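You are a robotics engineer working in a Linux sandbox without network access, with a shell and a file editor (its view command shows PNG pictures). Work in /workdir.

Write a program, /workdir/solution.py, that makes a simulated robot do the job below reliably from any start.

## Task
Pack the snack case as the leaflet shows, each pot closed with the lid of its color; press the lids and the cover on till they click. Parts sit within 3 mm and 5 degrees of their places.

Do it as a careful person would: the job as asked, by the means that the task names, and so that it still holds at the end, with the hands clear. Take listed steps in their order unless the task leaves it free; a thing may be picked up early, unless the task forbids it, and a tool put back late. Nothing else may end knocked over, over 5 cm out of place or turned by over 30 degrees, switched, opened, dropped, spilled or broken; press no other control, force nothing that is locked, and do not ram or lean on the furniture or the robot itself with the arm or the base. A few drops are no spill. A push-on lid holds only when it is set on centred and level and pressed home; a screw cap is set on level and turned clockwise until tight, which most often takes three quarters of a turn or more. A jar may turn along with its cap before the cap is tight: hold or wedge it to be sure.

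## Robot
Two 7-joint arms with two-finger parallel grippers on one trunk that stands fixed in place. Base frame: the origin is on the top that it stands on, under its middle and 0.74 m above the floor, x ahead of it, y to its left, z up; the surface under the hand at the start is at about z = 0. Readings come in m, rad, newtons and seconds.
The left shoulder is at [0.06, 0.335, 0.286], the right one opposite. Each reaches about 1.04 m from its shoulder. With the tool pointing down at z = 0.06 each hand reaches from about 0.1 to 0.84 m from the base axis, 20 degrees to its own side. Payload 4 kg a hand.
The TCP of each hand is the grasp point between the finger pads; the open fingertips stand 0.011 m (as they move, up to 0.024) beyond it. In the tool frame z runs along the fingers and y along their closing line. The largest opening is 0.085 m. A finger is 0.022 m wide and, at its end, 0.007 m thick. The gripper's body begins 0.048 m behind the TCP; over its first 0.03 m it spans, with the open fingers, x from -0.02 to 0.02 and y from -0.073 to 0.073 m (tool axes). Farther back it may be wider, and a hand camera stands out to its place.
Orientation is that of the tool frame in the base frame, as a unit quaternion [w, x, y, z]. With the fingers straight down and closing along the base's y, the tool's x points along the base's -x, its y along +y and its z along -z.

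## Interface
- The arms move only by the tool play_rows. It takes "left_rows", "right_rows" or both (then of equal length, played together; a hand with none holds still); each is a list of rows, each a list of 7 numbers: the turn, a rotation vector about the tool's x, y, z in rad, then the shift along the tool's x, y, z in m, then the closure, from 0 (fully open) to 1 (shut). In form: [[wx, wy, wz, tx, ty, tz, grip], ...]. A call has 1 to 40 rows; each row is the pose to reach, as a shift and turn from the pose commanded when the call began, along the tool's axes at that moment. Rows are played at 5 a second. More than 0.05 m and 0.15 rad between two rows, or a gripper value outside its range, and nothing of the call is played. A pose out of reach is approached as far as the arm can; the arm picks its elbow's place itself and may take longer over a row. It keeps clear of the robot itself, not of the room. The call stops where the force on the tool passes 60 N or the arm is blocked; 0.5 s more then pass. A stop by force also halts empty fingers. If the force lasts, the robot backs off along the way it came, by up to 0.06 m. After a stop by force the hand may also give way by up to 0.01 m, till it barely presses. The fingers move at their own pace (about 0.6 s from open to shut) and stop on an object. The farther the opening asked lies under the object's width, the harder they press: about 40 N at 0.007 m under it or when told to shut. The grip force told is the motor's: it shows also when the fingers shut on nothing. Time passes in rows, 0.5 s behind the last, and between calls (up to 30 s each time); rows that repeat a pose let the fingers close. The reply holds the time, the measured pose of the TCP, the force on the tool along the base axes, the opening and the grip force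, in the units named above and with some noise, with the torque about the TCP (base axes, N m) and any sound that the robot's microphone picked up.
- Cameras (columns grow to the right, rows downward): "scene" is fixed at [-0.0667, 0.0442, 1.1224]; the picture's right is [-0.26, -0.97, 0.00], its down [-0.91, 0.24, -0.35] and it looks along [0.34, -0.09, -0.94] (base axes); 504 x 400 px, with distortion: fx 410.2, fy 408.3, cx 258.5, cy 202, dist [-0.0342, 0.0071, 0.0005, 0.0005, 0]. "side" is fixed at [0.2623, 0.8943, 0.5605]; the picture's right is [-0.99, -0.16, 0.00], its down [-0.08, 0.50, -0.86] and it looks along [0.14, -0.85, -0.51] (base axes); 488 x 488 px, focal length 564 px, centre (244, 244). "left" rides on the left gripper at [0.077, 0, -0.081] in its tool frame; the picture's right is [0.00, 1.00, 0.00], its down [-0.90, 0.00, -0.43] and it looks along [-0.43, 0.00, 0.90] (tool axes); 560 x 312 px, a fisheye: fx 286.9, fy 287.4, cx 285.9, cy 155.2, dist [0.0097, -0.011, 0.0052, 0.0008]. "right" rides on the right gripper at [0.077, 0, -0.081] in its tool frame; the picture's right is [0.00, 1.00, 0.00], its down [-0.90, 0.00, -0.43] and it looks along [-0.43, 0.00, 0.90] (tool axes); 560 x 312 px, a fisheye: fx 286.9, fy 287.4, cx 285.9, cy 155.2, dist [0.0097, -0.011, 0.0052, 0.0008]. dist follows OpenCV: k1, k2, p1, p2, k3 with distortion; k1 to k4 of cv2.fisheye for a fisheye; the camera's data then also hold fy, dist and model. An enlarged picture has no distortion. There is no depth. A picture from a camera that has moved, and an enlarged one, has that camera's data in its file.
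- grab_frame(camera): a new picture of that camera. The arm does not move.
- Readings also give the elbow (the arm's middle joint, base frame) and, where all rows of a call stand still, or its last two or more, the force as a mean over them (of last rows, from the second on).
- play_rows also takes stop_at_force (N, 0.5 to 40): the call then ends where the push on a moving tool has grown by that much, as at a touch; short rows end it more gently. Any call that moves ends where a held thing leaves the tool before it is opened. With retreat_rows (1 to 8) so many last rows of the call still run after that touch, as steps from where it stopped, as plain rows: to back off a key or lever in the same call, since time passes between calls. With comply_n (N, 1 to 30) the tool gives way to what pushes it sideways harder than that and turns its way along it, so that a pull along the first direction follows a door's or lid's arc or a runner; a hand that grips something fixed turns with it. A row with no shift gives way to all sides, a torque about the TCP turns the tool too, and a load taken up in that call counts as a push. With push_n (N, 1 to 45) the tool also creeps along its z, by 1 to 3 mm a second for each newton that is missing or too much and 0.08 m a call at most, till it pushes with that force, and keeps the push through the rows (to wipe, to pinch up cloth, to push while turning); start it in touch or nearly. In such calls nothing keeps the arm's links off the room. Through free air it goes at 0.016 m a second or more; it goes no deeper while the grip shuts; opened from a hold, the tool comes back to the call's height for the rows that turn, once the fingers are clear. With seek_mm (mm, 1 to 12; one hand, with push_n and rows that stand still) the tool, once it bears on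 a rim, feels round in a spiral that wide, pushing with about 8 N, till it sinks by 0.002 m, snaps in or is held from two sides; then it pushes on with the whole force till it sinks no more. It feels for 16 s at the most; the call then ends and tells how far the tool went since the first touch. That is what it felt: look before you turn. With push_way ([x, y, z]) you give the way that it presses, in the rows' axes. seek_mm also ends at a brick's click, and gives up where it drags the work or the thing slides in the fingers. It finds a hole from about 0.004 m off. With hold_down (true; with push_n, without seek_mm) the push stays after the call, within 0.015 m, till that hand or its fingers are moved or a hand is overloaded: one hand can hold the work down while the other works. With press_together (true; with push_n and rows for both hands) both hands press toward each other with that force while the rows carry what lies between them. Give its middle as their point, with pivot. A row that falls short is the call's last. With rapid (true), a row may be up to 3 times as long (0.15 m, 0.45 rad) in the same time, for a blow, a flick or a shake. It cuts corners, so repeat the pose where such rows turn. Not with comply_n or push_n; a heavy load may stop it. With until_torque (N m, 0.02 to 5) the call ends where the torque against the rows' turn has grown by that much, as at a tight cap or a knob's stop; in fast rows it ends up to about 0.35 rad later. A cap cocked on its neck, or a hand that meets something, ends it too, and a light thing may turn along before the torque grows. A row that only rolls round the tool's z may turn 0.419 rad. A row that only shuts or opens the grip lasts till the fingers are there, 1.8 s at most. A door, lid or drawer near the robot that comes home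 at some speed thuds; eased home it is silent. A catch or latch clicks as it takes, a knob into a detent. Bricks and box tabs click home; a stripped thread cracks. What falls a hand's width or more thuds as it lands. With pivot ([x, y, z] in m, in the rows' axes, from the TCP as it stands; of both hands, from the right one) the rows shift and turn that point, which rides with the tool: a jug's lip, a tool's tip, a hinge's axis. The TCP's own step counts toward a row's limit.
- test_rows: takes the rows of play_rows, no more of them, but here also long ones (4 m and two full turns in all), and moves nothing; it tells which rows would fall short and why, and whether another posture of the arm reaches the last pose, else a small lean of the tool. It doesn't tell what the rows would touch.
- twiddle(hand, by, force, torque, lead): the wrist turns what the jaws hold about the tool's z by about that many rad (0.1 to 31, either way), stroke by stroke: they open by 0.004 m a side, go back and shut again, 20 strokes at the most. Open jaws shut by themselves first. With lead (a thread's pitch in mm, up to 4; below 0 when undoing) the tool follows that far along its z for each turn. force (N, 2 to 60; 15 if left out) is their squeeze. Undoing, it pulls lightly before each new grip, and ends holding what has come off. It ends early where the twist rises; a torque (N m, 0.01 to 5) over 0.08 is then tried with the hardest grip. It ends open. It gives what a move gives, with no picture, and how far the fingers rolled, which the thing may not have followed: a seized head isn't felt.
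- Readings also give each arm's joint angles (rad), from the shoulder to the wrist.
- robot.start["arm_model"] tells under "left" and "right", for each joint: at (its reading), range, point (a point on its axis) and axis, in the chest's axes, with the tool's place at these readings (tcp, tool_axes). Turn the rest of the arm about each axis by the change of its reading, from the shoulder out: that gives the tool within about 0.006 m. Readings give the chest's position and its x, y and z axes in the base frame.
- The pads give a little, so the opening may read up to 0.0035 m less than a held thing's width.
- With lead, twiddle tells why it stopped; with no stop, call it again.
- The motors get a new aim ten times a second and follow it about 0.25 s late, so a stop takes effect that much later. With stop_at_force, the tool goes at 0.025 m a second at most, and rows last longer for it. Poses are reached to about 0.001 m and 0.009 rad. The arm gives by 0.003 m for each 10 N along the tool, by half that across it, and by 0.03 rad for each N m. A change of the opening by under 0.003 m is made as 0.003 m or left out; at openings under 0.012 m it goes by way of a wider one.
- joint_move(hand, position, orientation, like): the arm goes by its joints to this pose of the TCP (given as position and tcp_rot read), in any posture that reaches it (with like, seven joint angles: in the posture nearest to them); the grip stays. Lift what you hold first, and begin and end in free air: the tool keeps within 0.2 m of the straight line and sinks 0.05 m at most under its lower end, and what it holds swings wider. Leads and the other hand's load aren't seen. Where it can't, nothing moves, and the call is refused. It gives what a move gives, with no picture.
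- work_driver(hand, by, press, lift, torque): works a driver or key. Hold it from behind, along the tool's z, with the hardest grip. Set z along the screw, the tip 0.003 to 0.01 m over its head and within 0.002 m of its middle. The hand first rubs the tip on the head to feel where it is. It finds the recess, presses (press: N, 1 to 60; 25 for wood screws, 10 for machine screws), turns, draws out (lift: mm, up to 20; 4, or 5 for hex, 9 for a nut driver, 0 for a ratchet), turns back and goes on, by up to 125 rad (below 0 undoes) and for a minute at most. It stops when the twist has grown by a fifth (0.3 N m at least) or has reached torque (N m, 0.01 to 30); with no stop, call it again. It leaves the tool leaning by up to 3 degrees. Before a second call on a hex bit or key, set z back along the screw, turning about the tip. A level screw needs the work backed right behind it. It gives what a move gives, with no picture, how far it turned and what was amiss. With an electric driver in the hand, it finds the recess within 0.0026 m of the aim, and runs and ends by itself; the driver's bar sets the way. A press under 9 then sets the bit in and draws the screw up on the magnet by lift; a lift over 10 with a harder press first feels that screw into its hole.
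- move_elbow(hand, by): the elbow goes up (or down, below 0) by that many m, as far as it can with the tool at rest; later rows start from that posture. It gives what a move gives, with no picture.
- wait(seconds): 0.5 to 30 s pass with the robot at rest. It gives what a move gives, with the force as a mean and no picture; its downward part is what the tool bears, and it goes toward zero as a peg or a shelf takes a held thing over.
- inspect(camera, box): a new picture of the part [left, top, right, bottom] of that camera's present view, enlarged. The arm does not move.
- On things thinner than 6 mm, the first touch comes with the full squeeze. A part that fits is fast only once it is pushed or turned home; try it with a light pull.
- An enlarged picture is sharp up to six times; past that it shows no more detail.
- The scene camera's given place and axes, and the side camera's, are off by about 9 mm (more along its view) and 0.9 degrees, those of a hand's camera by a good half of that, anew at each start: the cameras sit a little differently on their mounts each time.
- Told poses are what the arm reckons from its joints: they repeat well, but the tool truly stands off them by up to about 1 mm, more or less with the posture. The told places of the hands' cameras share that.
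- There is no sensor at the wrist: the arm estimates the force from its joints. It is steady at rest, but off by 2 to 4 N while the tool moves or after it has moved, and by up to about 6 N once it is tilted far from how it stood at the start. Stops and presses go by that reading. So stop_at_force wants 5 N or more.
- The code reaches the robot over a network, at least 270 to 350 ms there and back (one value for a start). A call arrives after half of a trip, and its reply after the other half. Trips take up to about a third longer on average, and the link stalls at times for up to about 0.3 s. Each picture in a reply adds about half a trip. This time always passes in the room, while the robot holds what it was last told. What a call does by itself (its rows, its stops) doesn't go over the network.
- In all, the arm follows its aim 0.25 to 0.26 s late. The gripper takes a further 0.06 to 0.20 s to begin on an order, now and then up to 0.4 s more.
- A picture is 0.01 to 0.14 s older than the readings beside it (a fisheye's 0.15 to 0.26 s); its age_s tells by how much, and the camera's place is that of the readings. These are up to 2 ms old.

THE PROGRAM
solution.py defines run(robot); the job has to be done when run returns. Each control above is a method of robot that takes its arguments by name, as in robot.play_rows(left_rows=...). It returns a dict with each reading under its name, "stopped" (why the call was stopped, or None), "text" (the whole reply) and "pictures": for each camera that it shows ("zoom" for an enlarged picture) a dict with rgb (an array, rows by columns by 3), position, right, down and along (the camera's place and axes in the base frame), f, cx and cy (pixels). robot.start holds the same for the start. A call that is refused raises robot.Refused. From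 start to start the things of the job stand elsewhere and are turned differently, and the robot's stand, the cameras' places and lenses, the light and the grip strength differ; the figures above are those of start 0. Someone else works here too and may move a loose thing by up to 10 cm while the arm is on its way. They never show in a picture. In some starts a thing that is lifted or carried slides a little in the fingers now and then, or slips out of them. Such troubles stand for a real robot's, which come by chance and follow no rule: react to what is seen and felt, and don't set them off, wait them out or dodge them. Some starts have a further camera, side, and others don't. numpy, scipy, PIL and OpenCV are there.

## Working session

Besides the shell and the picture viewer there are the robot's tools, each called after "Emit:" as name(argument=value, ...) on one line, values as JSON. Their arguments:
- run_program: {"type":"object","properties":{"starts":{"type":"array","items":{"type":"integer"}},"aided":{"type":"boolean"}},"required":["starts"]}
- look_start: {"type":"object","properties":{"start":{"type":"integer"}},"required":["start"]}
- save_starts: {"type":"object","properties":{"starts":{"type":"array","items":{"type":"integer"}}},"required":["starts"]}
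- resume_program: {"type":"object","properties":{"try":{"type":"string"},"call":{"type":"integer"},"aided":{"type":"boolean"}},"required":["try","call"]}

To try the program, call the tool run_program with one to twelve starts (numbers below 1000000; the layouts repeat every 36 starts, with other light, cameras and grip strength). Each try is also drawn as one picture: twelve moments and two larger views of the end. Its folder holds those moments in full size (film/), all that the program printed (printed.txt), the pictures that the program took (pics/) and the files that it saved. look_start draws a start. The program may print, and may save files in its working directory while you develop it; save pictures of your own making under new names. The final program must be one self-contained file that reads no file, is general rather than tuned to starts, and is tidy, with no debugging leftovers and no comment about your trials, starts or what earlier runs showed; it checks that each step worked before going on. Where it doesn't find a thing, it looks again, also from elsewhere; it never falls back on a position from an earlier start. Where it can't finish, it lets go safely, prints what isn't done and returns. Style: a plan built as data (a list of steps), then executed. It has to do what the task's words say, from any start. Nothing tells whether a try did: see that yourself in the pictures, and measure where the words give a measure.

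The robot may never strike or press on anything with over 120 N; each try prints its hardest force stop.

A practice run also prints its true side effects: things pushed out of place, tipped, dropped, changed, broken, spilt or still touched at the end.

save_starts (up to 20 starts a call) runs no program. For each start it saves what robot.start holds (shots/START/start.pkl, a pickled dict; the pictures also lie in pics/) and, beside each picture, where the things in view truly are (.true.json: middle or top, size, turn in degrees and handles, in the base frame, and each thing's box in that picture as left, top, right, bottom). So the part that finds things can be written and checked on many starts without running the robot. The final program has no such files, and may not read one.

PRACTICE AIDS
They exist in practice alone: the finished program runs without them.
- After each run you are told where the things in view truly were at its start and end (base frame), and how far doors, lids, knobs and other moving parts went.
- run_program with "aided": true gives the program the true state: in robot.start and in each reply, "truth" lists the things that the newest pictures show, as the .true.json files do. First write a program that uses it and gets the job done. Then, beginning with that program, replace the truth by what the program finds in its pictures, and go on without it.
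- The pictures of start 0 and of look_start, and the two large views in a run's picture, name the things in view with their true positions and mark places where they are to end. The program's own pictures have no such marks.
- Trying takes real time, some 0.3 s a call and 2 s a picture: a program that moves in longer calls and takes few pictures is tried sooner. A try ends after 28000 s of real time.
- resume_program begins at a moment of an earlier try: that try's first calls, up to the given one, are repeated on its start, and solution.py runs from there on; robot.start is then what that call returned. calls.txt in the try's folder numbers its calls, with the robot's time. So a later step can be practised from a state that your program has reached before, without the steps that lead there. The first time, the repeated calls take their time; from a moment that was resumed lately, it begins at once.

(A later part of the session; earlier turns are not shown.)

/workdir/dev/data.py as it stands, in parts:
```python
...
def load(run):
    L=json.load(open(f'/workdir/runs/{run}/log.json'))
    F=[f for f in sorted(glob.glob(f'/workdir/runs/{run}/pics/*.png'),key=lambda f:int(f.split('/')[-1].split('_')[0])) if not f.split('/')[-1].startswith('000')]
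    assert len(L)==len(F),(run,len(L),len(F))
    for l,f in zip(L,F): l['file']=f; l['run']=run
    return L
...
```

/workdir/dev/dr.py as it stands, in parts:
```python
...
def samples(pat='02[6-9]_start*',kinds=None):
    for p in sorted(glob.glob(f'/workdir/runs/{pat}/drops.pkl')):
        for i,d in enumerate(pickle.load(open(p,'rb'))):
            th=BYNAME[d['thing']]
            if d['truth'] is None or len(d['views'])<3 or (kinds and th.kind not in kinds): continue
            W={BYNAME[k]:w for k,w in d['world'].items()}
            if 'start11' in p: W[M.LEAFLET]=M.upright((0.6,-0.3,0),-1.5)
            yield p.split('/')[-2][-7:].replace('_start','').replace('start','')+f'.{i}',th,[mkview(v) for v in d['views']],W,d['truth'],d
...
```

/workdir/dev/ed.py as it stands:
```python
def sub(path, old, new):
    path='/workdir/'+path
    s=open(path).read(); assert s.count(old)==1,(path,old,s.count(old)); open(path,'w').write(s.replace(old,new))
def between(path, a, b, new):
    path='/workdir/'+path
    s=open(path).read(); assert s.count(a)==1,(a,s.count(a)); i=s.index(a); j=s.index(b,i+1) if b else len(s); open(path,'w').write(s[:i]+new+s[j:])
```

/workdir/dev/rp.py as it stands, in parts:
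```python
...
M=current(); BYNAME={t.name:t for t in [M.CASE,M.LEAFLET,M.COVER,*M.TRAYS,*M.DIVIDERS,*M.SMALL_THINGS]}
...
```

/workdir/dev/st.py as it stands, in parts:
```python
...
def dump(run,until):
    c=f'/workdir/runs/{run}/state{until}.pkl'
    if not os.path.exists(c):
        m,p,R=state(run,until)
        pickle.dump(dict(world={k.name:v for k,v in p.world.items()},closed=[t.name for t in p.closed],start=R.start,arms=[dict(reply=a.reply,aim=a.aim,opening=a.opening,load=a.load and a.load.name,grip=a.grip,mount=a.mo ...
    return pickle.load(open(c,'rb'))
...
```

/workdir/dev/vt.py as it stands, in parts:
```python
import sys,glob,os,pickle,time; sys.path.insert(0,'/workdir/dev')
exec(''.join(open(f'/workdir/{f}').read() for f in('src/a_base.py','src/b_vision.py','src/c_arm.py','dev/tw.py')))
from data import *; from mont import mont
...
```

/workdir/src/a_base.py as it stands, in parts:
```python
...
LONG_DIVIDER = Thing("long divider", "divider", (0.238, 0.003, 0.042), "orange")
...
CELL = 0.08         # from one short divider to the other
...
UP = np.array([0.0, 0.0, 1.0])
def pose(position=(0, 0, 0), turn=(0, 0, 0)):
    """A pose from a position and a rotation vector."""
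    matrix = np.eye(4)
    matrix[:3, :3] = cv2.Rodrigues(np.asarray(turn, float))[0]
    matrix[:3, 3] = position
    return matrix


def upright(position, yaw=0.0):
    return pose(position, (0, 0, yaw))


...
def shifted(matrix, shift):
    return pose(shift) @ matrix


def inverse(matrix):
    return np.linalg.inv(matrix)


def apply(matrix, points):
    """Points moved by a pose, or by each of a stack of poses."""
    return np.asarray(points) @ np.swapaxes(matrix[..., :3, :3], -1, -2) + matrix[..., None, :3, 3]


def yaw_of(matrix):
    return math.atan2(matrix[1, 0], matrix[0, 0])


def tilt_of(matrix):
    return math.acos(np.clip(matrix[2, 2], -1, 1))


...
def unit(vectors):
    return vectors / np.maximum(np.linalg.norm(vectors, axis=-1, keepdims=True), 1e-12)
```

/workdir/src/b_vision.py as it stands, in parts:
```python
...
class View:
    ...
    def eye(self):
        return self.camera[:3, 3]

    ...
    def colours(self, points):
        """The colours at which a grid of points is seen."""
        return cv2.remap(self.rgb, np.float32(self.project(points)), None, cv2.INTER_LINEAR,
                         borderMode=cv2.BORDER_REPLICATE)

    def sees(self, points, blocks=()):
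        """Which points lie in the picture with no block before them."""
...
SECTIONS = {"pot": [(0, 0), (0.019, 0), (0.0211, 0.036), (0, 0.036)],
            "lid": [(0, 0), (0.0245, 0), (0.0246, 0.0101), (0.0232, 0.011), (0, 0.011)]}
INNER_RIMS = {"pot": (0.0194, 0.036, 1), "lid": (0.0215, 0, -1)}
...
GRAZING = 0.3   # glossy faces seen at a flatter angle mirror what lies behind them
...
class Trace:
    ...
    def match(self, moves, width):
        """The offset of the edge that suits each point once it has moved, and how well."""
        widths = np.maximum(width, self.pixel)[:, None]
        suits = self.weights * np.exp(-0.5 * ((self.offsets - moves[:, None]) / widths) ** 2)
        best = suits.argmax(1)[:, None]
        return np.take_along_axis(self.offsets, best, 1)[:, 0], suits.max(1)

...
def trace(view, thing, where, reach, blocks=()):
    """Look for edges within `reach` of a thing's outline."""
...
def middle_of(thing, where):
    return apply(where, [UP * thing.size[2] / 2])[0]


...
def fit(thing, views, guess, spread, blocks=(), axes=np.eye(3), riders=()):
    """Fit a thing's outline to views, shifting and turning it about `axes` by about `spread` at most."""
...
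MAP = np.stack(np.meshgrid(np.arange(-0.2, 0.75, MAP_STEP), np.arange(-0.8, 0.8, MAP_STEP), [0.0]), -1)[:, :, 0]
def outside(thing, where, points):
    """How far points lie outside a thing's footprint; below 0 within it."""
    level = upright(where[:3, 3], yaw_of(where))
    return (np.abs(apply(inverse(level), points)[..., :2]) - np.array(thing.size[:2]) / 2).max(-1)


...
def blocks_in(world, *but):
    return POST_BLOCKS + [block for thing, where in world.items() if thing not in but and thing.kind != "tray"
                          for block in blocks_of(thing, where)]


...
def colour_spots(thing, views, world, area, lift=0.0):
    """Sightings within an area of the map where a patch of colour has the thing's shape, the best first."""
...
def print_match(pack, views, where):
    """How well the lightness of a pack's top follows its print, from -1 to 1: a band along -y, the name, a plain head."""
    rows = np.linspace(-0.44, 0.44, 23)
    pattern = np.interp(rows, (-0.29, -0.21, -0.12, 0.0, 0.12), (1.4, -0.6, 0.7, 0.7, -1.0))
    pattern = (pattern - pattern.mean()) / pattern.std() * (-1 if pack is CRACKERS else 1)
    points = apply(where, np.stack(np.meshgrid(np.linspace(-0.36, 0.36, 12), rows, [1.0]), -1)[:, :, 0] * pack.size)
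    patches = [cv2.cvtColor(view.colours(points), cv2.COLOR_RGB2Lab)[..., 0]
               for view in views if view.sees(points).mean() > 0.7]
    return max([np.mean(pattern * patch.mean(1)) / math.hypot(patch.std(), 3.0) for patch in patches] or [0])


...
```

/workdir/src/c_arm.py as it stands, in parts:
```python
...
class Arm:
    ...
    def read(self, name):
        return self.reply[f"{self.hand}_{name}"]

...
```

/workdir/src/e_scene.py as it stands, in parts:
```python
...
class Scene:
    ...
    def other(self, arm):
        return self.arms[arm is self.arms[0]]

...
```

```bash
cd /workdir/dev && cat > fall.py <<'EOF'
def corners_of(thing, where):
    return apply(where, np.array(list(itertools.product((-0.5, 0.5), (-0.5, 0.5), (0, 1)))) * thing.size)


def attitudes(thing, yaw):
    """Turns near to each of the ways in which a thing may lie, but for half turns."""
    quarter = math.pi / 2
    faces, yaws, tilts = [(0, 0, 0), (quarter, 0, 0), (0, quarter, 0)], np.arange(6) * math.pi / 6, (0.45, 0.45)
    if thing.kind == "divider":
        faces, yaws, tilts = faces[:2], [yaw], (0.5, 0.15)
    elif thing.kind == "cover":
        faces, yaws, tilts = faces[:1], yaw + yaws, (0.25, 0.25)
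    slants = [(0, 0, 0), (tilts[0], 0, 0), (-tilts[0], 0, 0), (0, tilts[1], 0), (0, -tilts[1], 0)]
    found = []
    for face, yaw, slant in itertools.product(faces, yaws, slants):
        turn = upright((0, 0, 0), yaw) @ pose(turn=slant) @ pose(turn=face)
        if not (thing.kind in SECTIONS and any(abs(turn[:3, 2] @ other[:3, 2]) > 0.97 for other in found)):
            found.append(turn)
    return found


def half_turned(thing, where, axis):
    middle = UP * thing.size[2] / 2
    return where @ pose(middle, math.pi * np.eye(3)[axis]) @ pose(-middle)


def fit_anyhow(thing, views, spots, heights, blocks):
    found = []
    turn = min(0.25, 0.016 / thing.size[0])
    for spot, height in itertools.product(spots, heights):
        for attitude in attitudes(thing, yaw_of(spot)):
            corners = corners_of(thing, attitude)
            guess = shifted(attitude, (*(spot[:2, 3] - corners.mean(0)[:2]), height - corners[:, 2].min()))
            found.append(fit(thing, views, guess, (0.014, 0.014, 0.01, 0.25, turn, turn), blocks, guess[:3, :3] if thing.kind=='divider' else np.eye(3)))
    for keep, share in ((12, 1.0), (6, 0.5), (3, 0.2)):
        found = sorted(found, key=lambda one: -worth(one))[:keep]
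        found += [fit(thing, views, one.where, share * np.array((0.008, 0.008, 0.008, 0.25, turn, turn)), blocks, one.where[:3, :3])
                  for one in found]
    return sorted(found, key=lambda one: -worth(one))
def worth(one): return one.score * min(1, one.points / 150)
EOF
cat > a.py <<'EOF'
from dr import *
import time
exec(open('fall.py').read(),M.__dict__)
R={}
for i,(n,th,V,W,o,d) in enumerate(samples()):
    if i%2!=int(sys.argv[1]): continue
    t=time.time(); V=V[1:4]; c=np.array(o['centre']); area=np.linalg.norm(M.MAP[...,:2]-c[:2],axis=-1)<0.06
    S=[s.where for s in M.colour_spots(th,V,W,area)][:1]
    if not S or th is M.COVER: S=[M.upright(c+(0.006,-0.006,0),np.radians(o['yaw']+10))]
    near=M.outside(M.CASE,W[M.CASE],[c])[0]<th.size[0]/2
    F=M.fit_anyhow(th,V,S,(0.005,0.025,0.045) if near else (0.005,),M.blocks_in(W,th)); f=F[0]; R[n]=f.where
    tl=np.degrees(M.tilt_of(f.where))
    print(n,th.name[:10],'tilt',o['tilt'],'->',round(min(tl,180-tl)),(1000*(M.middle_of(th,f.where)-c)).round(),round(f.score,2),f.points,f'{time.time()-t:.0f}s',flush=True)
pickle.dump(R,open(f'/tmp/R{sys.argv[1]}.pkl','wb'))
EOF
export OMP_NUM_THREADS=1; python3 a.py 0 > /tmp/o0 2>&1 & python3 a.py 1 > /tmp/o1 2>&1; wait; paste -d'|' /tmp/o0 /tmp/o1
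```

```text
0.0 blue pot tilt 0 -> 1 [0. 0. 2.] 0.36 295 3s|0.1 yellow pot tilt 87 -> 82 [-1. -2. -1.] 0.35 153 2s
0.2 red pot tilt 180 -> 7 [-0. -1. -4.] 0.29 298 2s|0.3 yellow lid tilt 165 -> 16 [ 0. -0.  0.] 0.46 310 2s
0.4 red lid tilt 153 -> 28 [ 1. -1.  1.] 0.37 261 2s|0.5 oat bite p tilt 22 -> 23 [ 0. -1.  0.] 0.38 262 4s
0.6 cracker pa tilt 18 -> 9 [ 42. -18.  -5.] 0.22 273 12s|0.7 raisin box tilt 0 -> 0 [-0. -0.  1.] 0.53 219 13s
0.8 cover tilt 18 -> 16 [ 0. -1.  0.] 0.55 190 4s|11.0 blue pot tilt 180 -> 5 [-0. -0. -4.] 0.34 281 2s
11.1 red pot tilt 0 -> 0 [-0. -0.  1.] 0.42 263 3s|11.3 yellow lid tilt 161 -> 18 [-0. -1.  2.] 0.4 299 2s
11.4 red lid tilt 168 -> 13 [-0. -0.  1.] 0.41 303 2s|11.5 oat bite p tilt 90 -> 89 [-0. -1. -1.] 0.41 219 4s
11.6 cracker pa tilt 90 -> 89 [-0. -1.  0.] 0.41 212 4s|11.7 cover tilt 5 -> 11 [-0. -1. -1.] 0.58 190 2s
12.0 blue pot tilt 19 -> 18 [-1.  1.  0.] 0.43 306 2s|12.1 yellow pot tilt 89 -> 81 [-1. -2. -0.] 0.49 117 2s
12.2 red pot tilt 87 -> 89 [-0. -0. -3.] 0.56 136 2s|12.3 blue lid tilt 180 -> 3 [ 0. -0.  1.] 0.41 296 2s
12.4 yellow lid tilt 0 -> 1 [-1.  0. -1.] 0.4 297 2s|12.5 raisin box tilt 90 -> 90 [ 1. -0. -0.] 0.49 288 13s
12.6 long divid tilt 85 -> 84 [ 0. -1.  0.] 0.66 362 2s|12.7 first shor tilt 90 -> 90 [-0.  0. -0.] 0.68 344 2s
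12.8 second sho tilt 89 -> 89 [0. 0. 0.] 0.71 330 2s|12.9 cover tilt 3 -> 6 [-0.  0. -0.] 0.48 212 4s
4.0 blue pot tilt 87 -> 81 [-2. -1. -1.] 0.5 132 2s|4.1 red pot tilt 180 -> 3 [-0.  1. -4.] 0.3 304 2s
4.2 blue lid tilt 180 -> 1 [0. 1. 1.] 0.44 259 4s|4.4 red lid tilt 180 -> 3 [-0.  0.  1.] 0.41 291 3s
4.5 oat bite p tilt 14 -> 11 [-0.  2. -2.] 0.38 296 4s|4.6 cracker pa tilt 169 -> 9 [0. 0. 1.] 0.35 277 4s
4.7 raisin box tilt 47 -> 89 [-2.  1.  1.] 0.28 286 12s|4.8 cover tilt 14 -> 15 [-0.  0.  0.] 0.62 218 4s
7.0 blue pot tilt 0 -> 2 [ 0.  0. -1.] 0.41 291 2s|7.1 yellow pot tilt 87 -> 86 [-0. -0. -1.] 0.61 119 3s
7.2 red pot tilt 180 -> 2 [-0.  1. -4.] 0.26 296 2s|7.3 blue lid tilt 180 -> 0 [ 0. -0.  1.] 0.42 238 4s
7.4 yellow lid tilt 180 -> 1 [ 0. -1.  1.] 0.43 308 4s|7.5 red lid tilt 180 -> 1 [-1. -1.  1.] 0.41 295 4s
7.7 cracker pa tilt 163 -> 15 [ 0. -0. -0.] 0.45 231 12s|7.8 raisin box tilt 10 -> 10 [-0.  1.  0.] 0.51 281 5s
7.9 long divid tilt 97 -> 82 [-0.  0. -0.] 0.59 397 3s|7.10 first shor tilt 90 -> 90 [-0.  0. -1.] 0.64 329 2s
7.11 second sho tilt 92 -> 90 [-1.  0.  0.] 0.65 366 3s|7.12 cover tilt 5 -> 5 [-0.  1. -1.] 0.53 218 4s
```

```bash
cd /workdir/dev && cat >> fall.py <<'EOF'


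def notch_contrast(divider, views, where):
    """How clearly the notches show: in the long divider's upper edge, in a short one's lower edge."""
    places, heights = ((-CELL / 2, CELL / 2), (0.027, 0.038)) if divider is LONG_DIVIDER else ((0,), (0.004, 0.015))
    best = 0
    for view in views:
        face = math.copysign(divider.size[1] / 2, apply(inverse(where), [view.eye])[0, 1])
        lines = [[(x + aside, face, z) for aside in np.linspace(-0.006, 0.006, 13)]
                 for x in places for z in np.linspace(*heights, 5)]
        lab = cv2.cvtColor(view.colours(apply(where, lines)), cv2.COLOR_RGB2Lab).mean(0)
        best += np.linalg.norm(lab - np.median(lab, axis=0), axis=1).max() * view.sees(apply(where, lines)).mean()
    return best
EOF
cat > e.py <<'EOF'
from ed import *
sub('src/b_vision.py','''    patches = [cv2.cvtColor(view.colours(points), cv2.COLOR_RGB2Lab)[..., 0]
               for view in views if view.sees(points).mean() > 0.7]''','''    patches = [cv2.cvtColor(view.colours(points), cv2.COLOR_RGB2Lab)[..., 0] for view in views
               if view.sees(points).mean() > 0.7 and unit(view.eye - where[:3, 3]) @ where[:3, 2] > GRAZING]''')
EOF
python3 e.py; cat > a.py <<'EOF'
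from dr import *
exec(open('fall.py').read(),M.__dict__)
R={**pickle.load(open('/tmp/R0.pkl','rb')),**pickle.load(open('/tmp/R1.pkl','rb'))}; L=[]
for i,(n,th,V,W,o,d) in enumerate(samples()):
    V=V[1:4]; w=R[n]; B=M.blocks_in(W,th); out=[]
    if th is M.COVER: continue
    for v in [w,M.half_turned(th,w,0)]+([M.half_turned(th,w,1),M.half_turned(th,w,2)] if th.kind=='pack' else []):
        if th.kind in M.SECTIONS:
            for sp in (0.004,0.002): s=M.fit(th,V,v,(sp,sp,sp,30*sp,30*sp,0),B,v[:3,:3]); v=s.where
            r,h,f=M.INNER_RIMS[th.kind]; ev=[]
            for view in V:
                e=M.trace(view,th,v,0.002,B)
                if e is None: continue
                q=M.apply(M.inverse(v),e.points); k=np.abs(np.hypot(q[:,0],q[:,1])-r)+np.abs(q[:,2]-h)<1e-4
                ev+=list(e.match(np.zeros(len(q)),0.0006)[1][k])
            out.append(f"t{np.degrees(M.tilt_of(v)):.0f} {s.score:.2f}/{s.points} rim {np.mean(ev) if ev else 0:.2f}/{len(ev)}")
        elif th.kind=='pack': out.append(f"t{np.degrees(M.tilt_of(v)):.0f} {M.print_match(th,V,v):.2f}")
        else: out.append(f"t{np.degrees(M.tilt_of(v)):.0f} {M.notch_contrast(th,V,v):.0f}")
    L.append((th.kind,f"{n} {th.name[:10]} {o['tilt']}: "+' | '.join(out)))
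for k,l in sorted(L): print(l)
EOF
python3 a.py
```

```text
12.6 long divid 85: t84 154 | t96 2
12.7 first shor 90: t90 147 | t90 2
12.8 second sho 89: t91 3 | t89 122
7.10 first shor 90: t90 100 | t90 6
7.11 second sho 92: t90 181 | t90 6
7.9 long divid 97: t98 103 | t82 5
0.3 yellow lid 165: t164 0.46/310 rim 0.19/144 | t15 0.45/307 rim 0.00/0
0.4 red lid 153: t28 0.36/261 rim 0.00/0 | t151 0.39/297 rim 0.10/134
11.3 yellow lid 161: t18 0.39/298 rim 0.00/0 | t162 0.42/313 rim 0.17/144
11.4 red lid 168: t13 0.41/303 rim 0.00/0 | t167 0.42/324 rim 0.18/144
12.3 blue lid 180: t1 0.40/292 rim 0.00/0 | t177 0.42/295 rim 0.19/144
12.4 yellow lid 0: t1 0.39/295 rim 0.00/0 | t178 0.34/296 rim 0.02/144
4.2 blue lid 180: t1 0.42/259 rim 0.00/0 | t179 0.43/266 rim 0.20/132
4.4 red lid 180: t3 0.41/291 rim 0.00/0 | t179 0.40/294 rim 0.15/144
7.3 blue lid 180: t0 0.42/238 rim 0.00/0 | t179 0.42/243 rim 0.18/126
7.4 yellow lid 180: t0 0.42/305 rim 0.00/0 | t179 0.43/306 rim 0.20/144
7.5 red lid 180: t1 0.41/296 rim 0.00/0 | t179 0.40/297 rim 0.15/144
0.5 oat bite p 22: t23 -0.38 | t157 0.00 | t157 0.00 | t23 0.78
0.6 cracker pa 18: t9 -0.09 | t171 0.00 | t171 0.00 | t9 0.28
0.7 raisin box 0: t0 -0.48 | t180 0.00 | t180 0.00 | t0 0.90
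11.5 oat bite p 90: t91 0.00 | t89 0.81 | t89 -0.54 | t91 0.00
11.6 cracker pa 90: t91 0.69 | t89 0.70 | t89 -0.26 | t91 -0.70
12.5 raisin box 90: t90 0.59 | t90 0.16 | t90 -0.19 | t90 -0.25
4.5 oat bite p 14: t11 0.80 | t169 0.00 | t169 0.00 | t11 -0.44
4.6 cracker pa 169: t9 0.08 | t171 0.00 | t171 0.00 | t9 -0.14
4.7 raisin box 47: t89 0.12 | t91 0.06 | t91 -0.03 | t89 0.01
7.7 cracker pa 163: t15 0.51 | t165 0.00 | t165 0.00 | t15 -0.30
7.8 raisin box 10: t10 0.82 | t170 0.00 | t170 0.00 | t10 -0.31
0.0 blue pot 0: t1 0.36/294 rim 0.14/144 | t174 0.33/161 rim 0.00/0
0.1 yellow pot 87: t98 0.35/153 rim 0.00/0 | t87 0.30/249 rim 0.23/96
0.2 red pot 180: t7 0.29/298 rim 0.15/144 | t177 0.56/174 rim 0.00/0
11.0 blue pot 180: t5 0.34/281 rim 0.16/131 | t177 0.58/172 rim 0.00/0
11.1 red pot 0: t0 0.41/262 rim 0.18/132 | t175 0.42/140 rim 0.00/0
12.0 blue pot 19: t18 0.42/304 rim 0.21/144 | t168 0.43/166 rim 0.00/0
12.1 yellow pot 89: t99 0.48/117 rim 0.00/0 | t88 0.44/172 rim 0.28/31
12.2 red pot 87: t91 0.56/136 rim 0.00/0 | t89 0.53/185 rim 0.20/48
4.0 blue pot 87: t99 0.48/136 rim 0.00/0 | t87 0.61/108 rim 0.00/0
4.1 red pot 180: t3 0.29/304 rim 0.16/144 | t177 0.59/166 rim 0.00/0
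7.0 blue pot 0: t2 0.40/293 rim 0.24/144 | t174 0.40/165 rim 0.00/0
7.1 yellow pot 87: t86 0.64/111 rim 0.00/0 | t101 0.41/136 rim 0.00/0
7.2 red pot 180: t2 0.26/296 rim 0.15/144 | t178 0.60/166 rim 0.00/0
```

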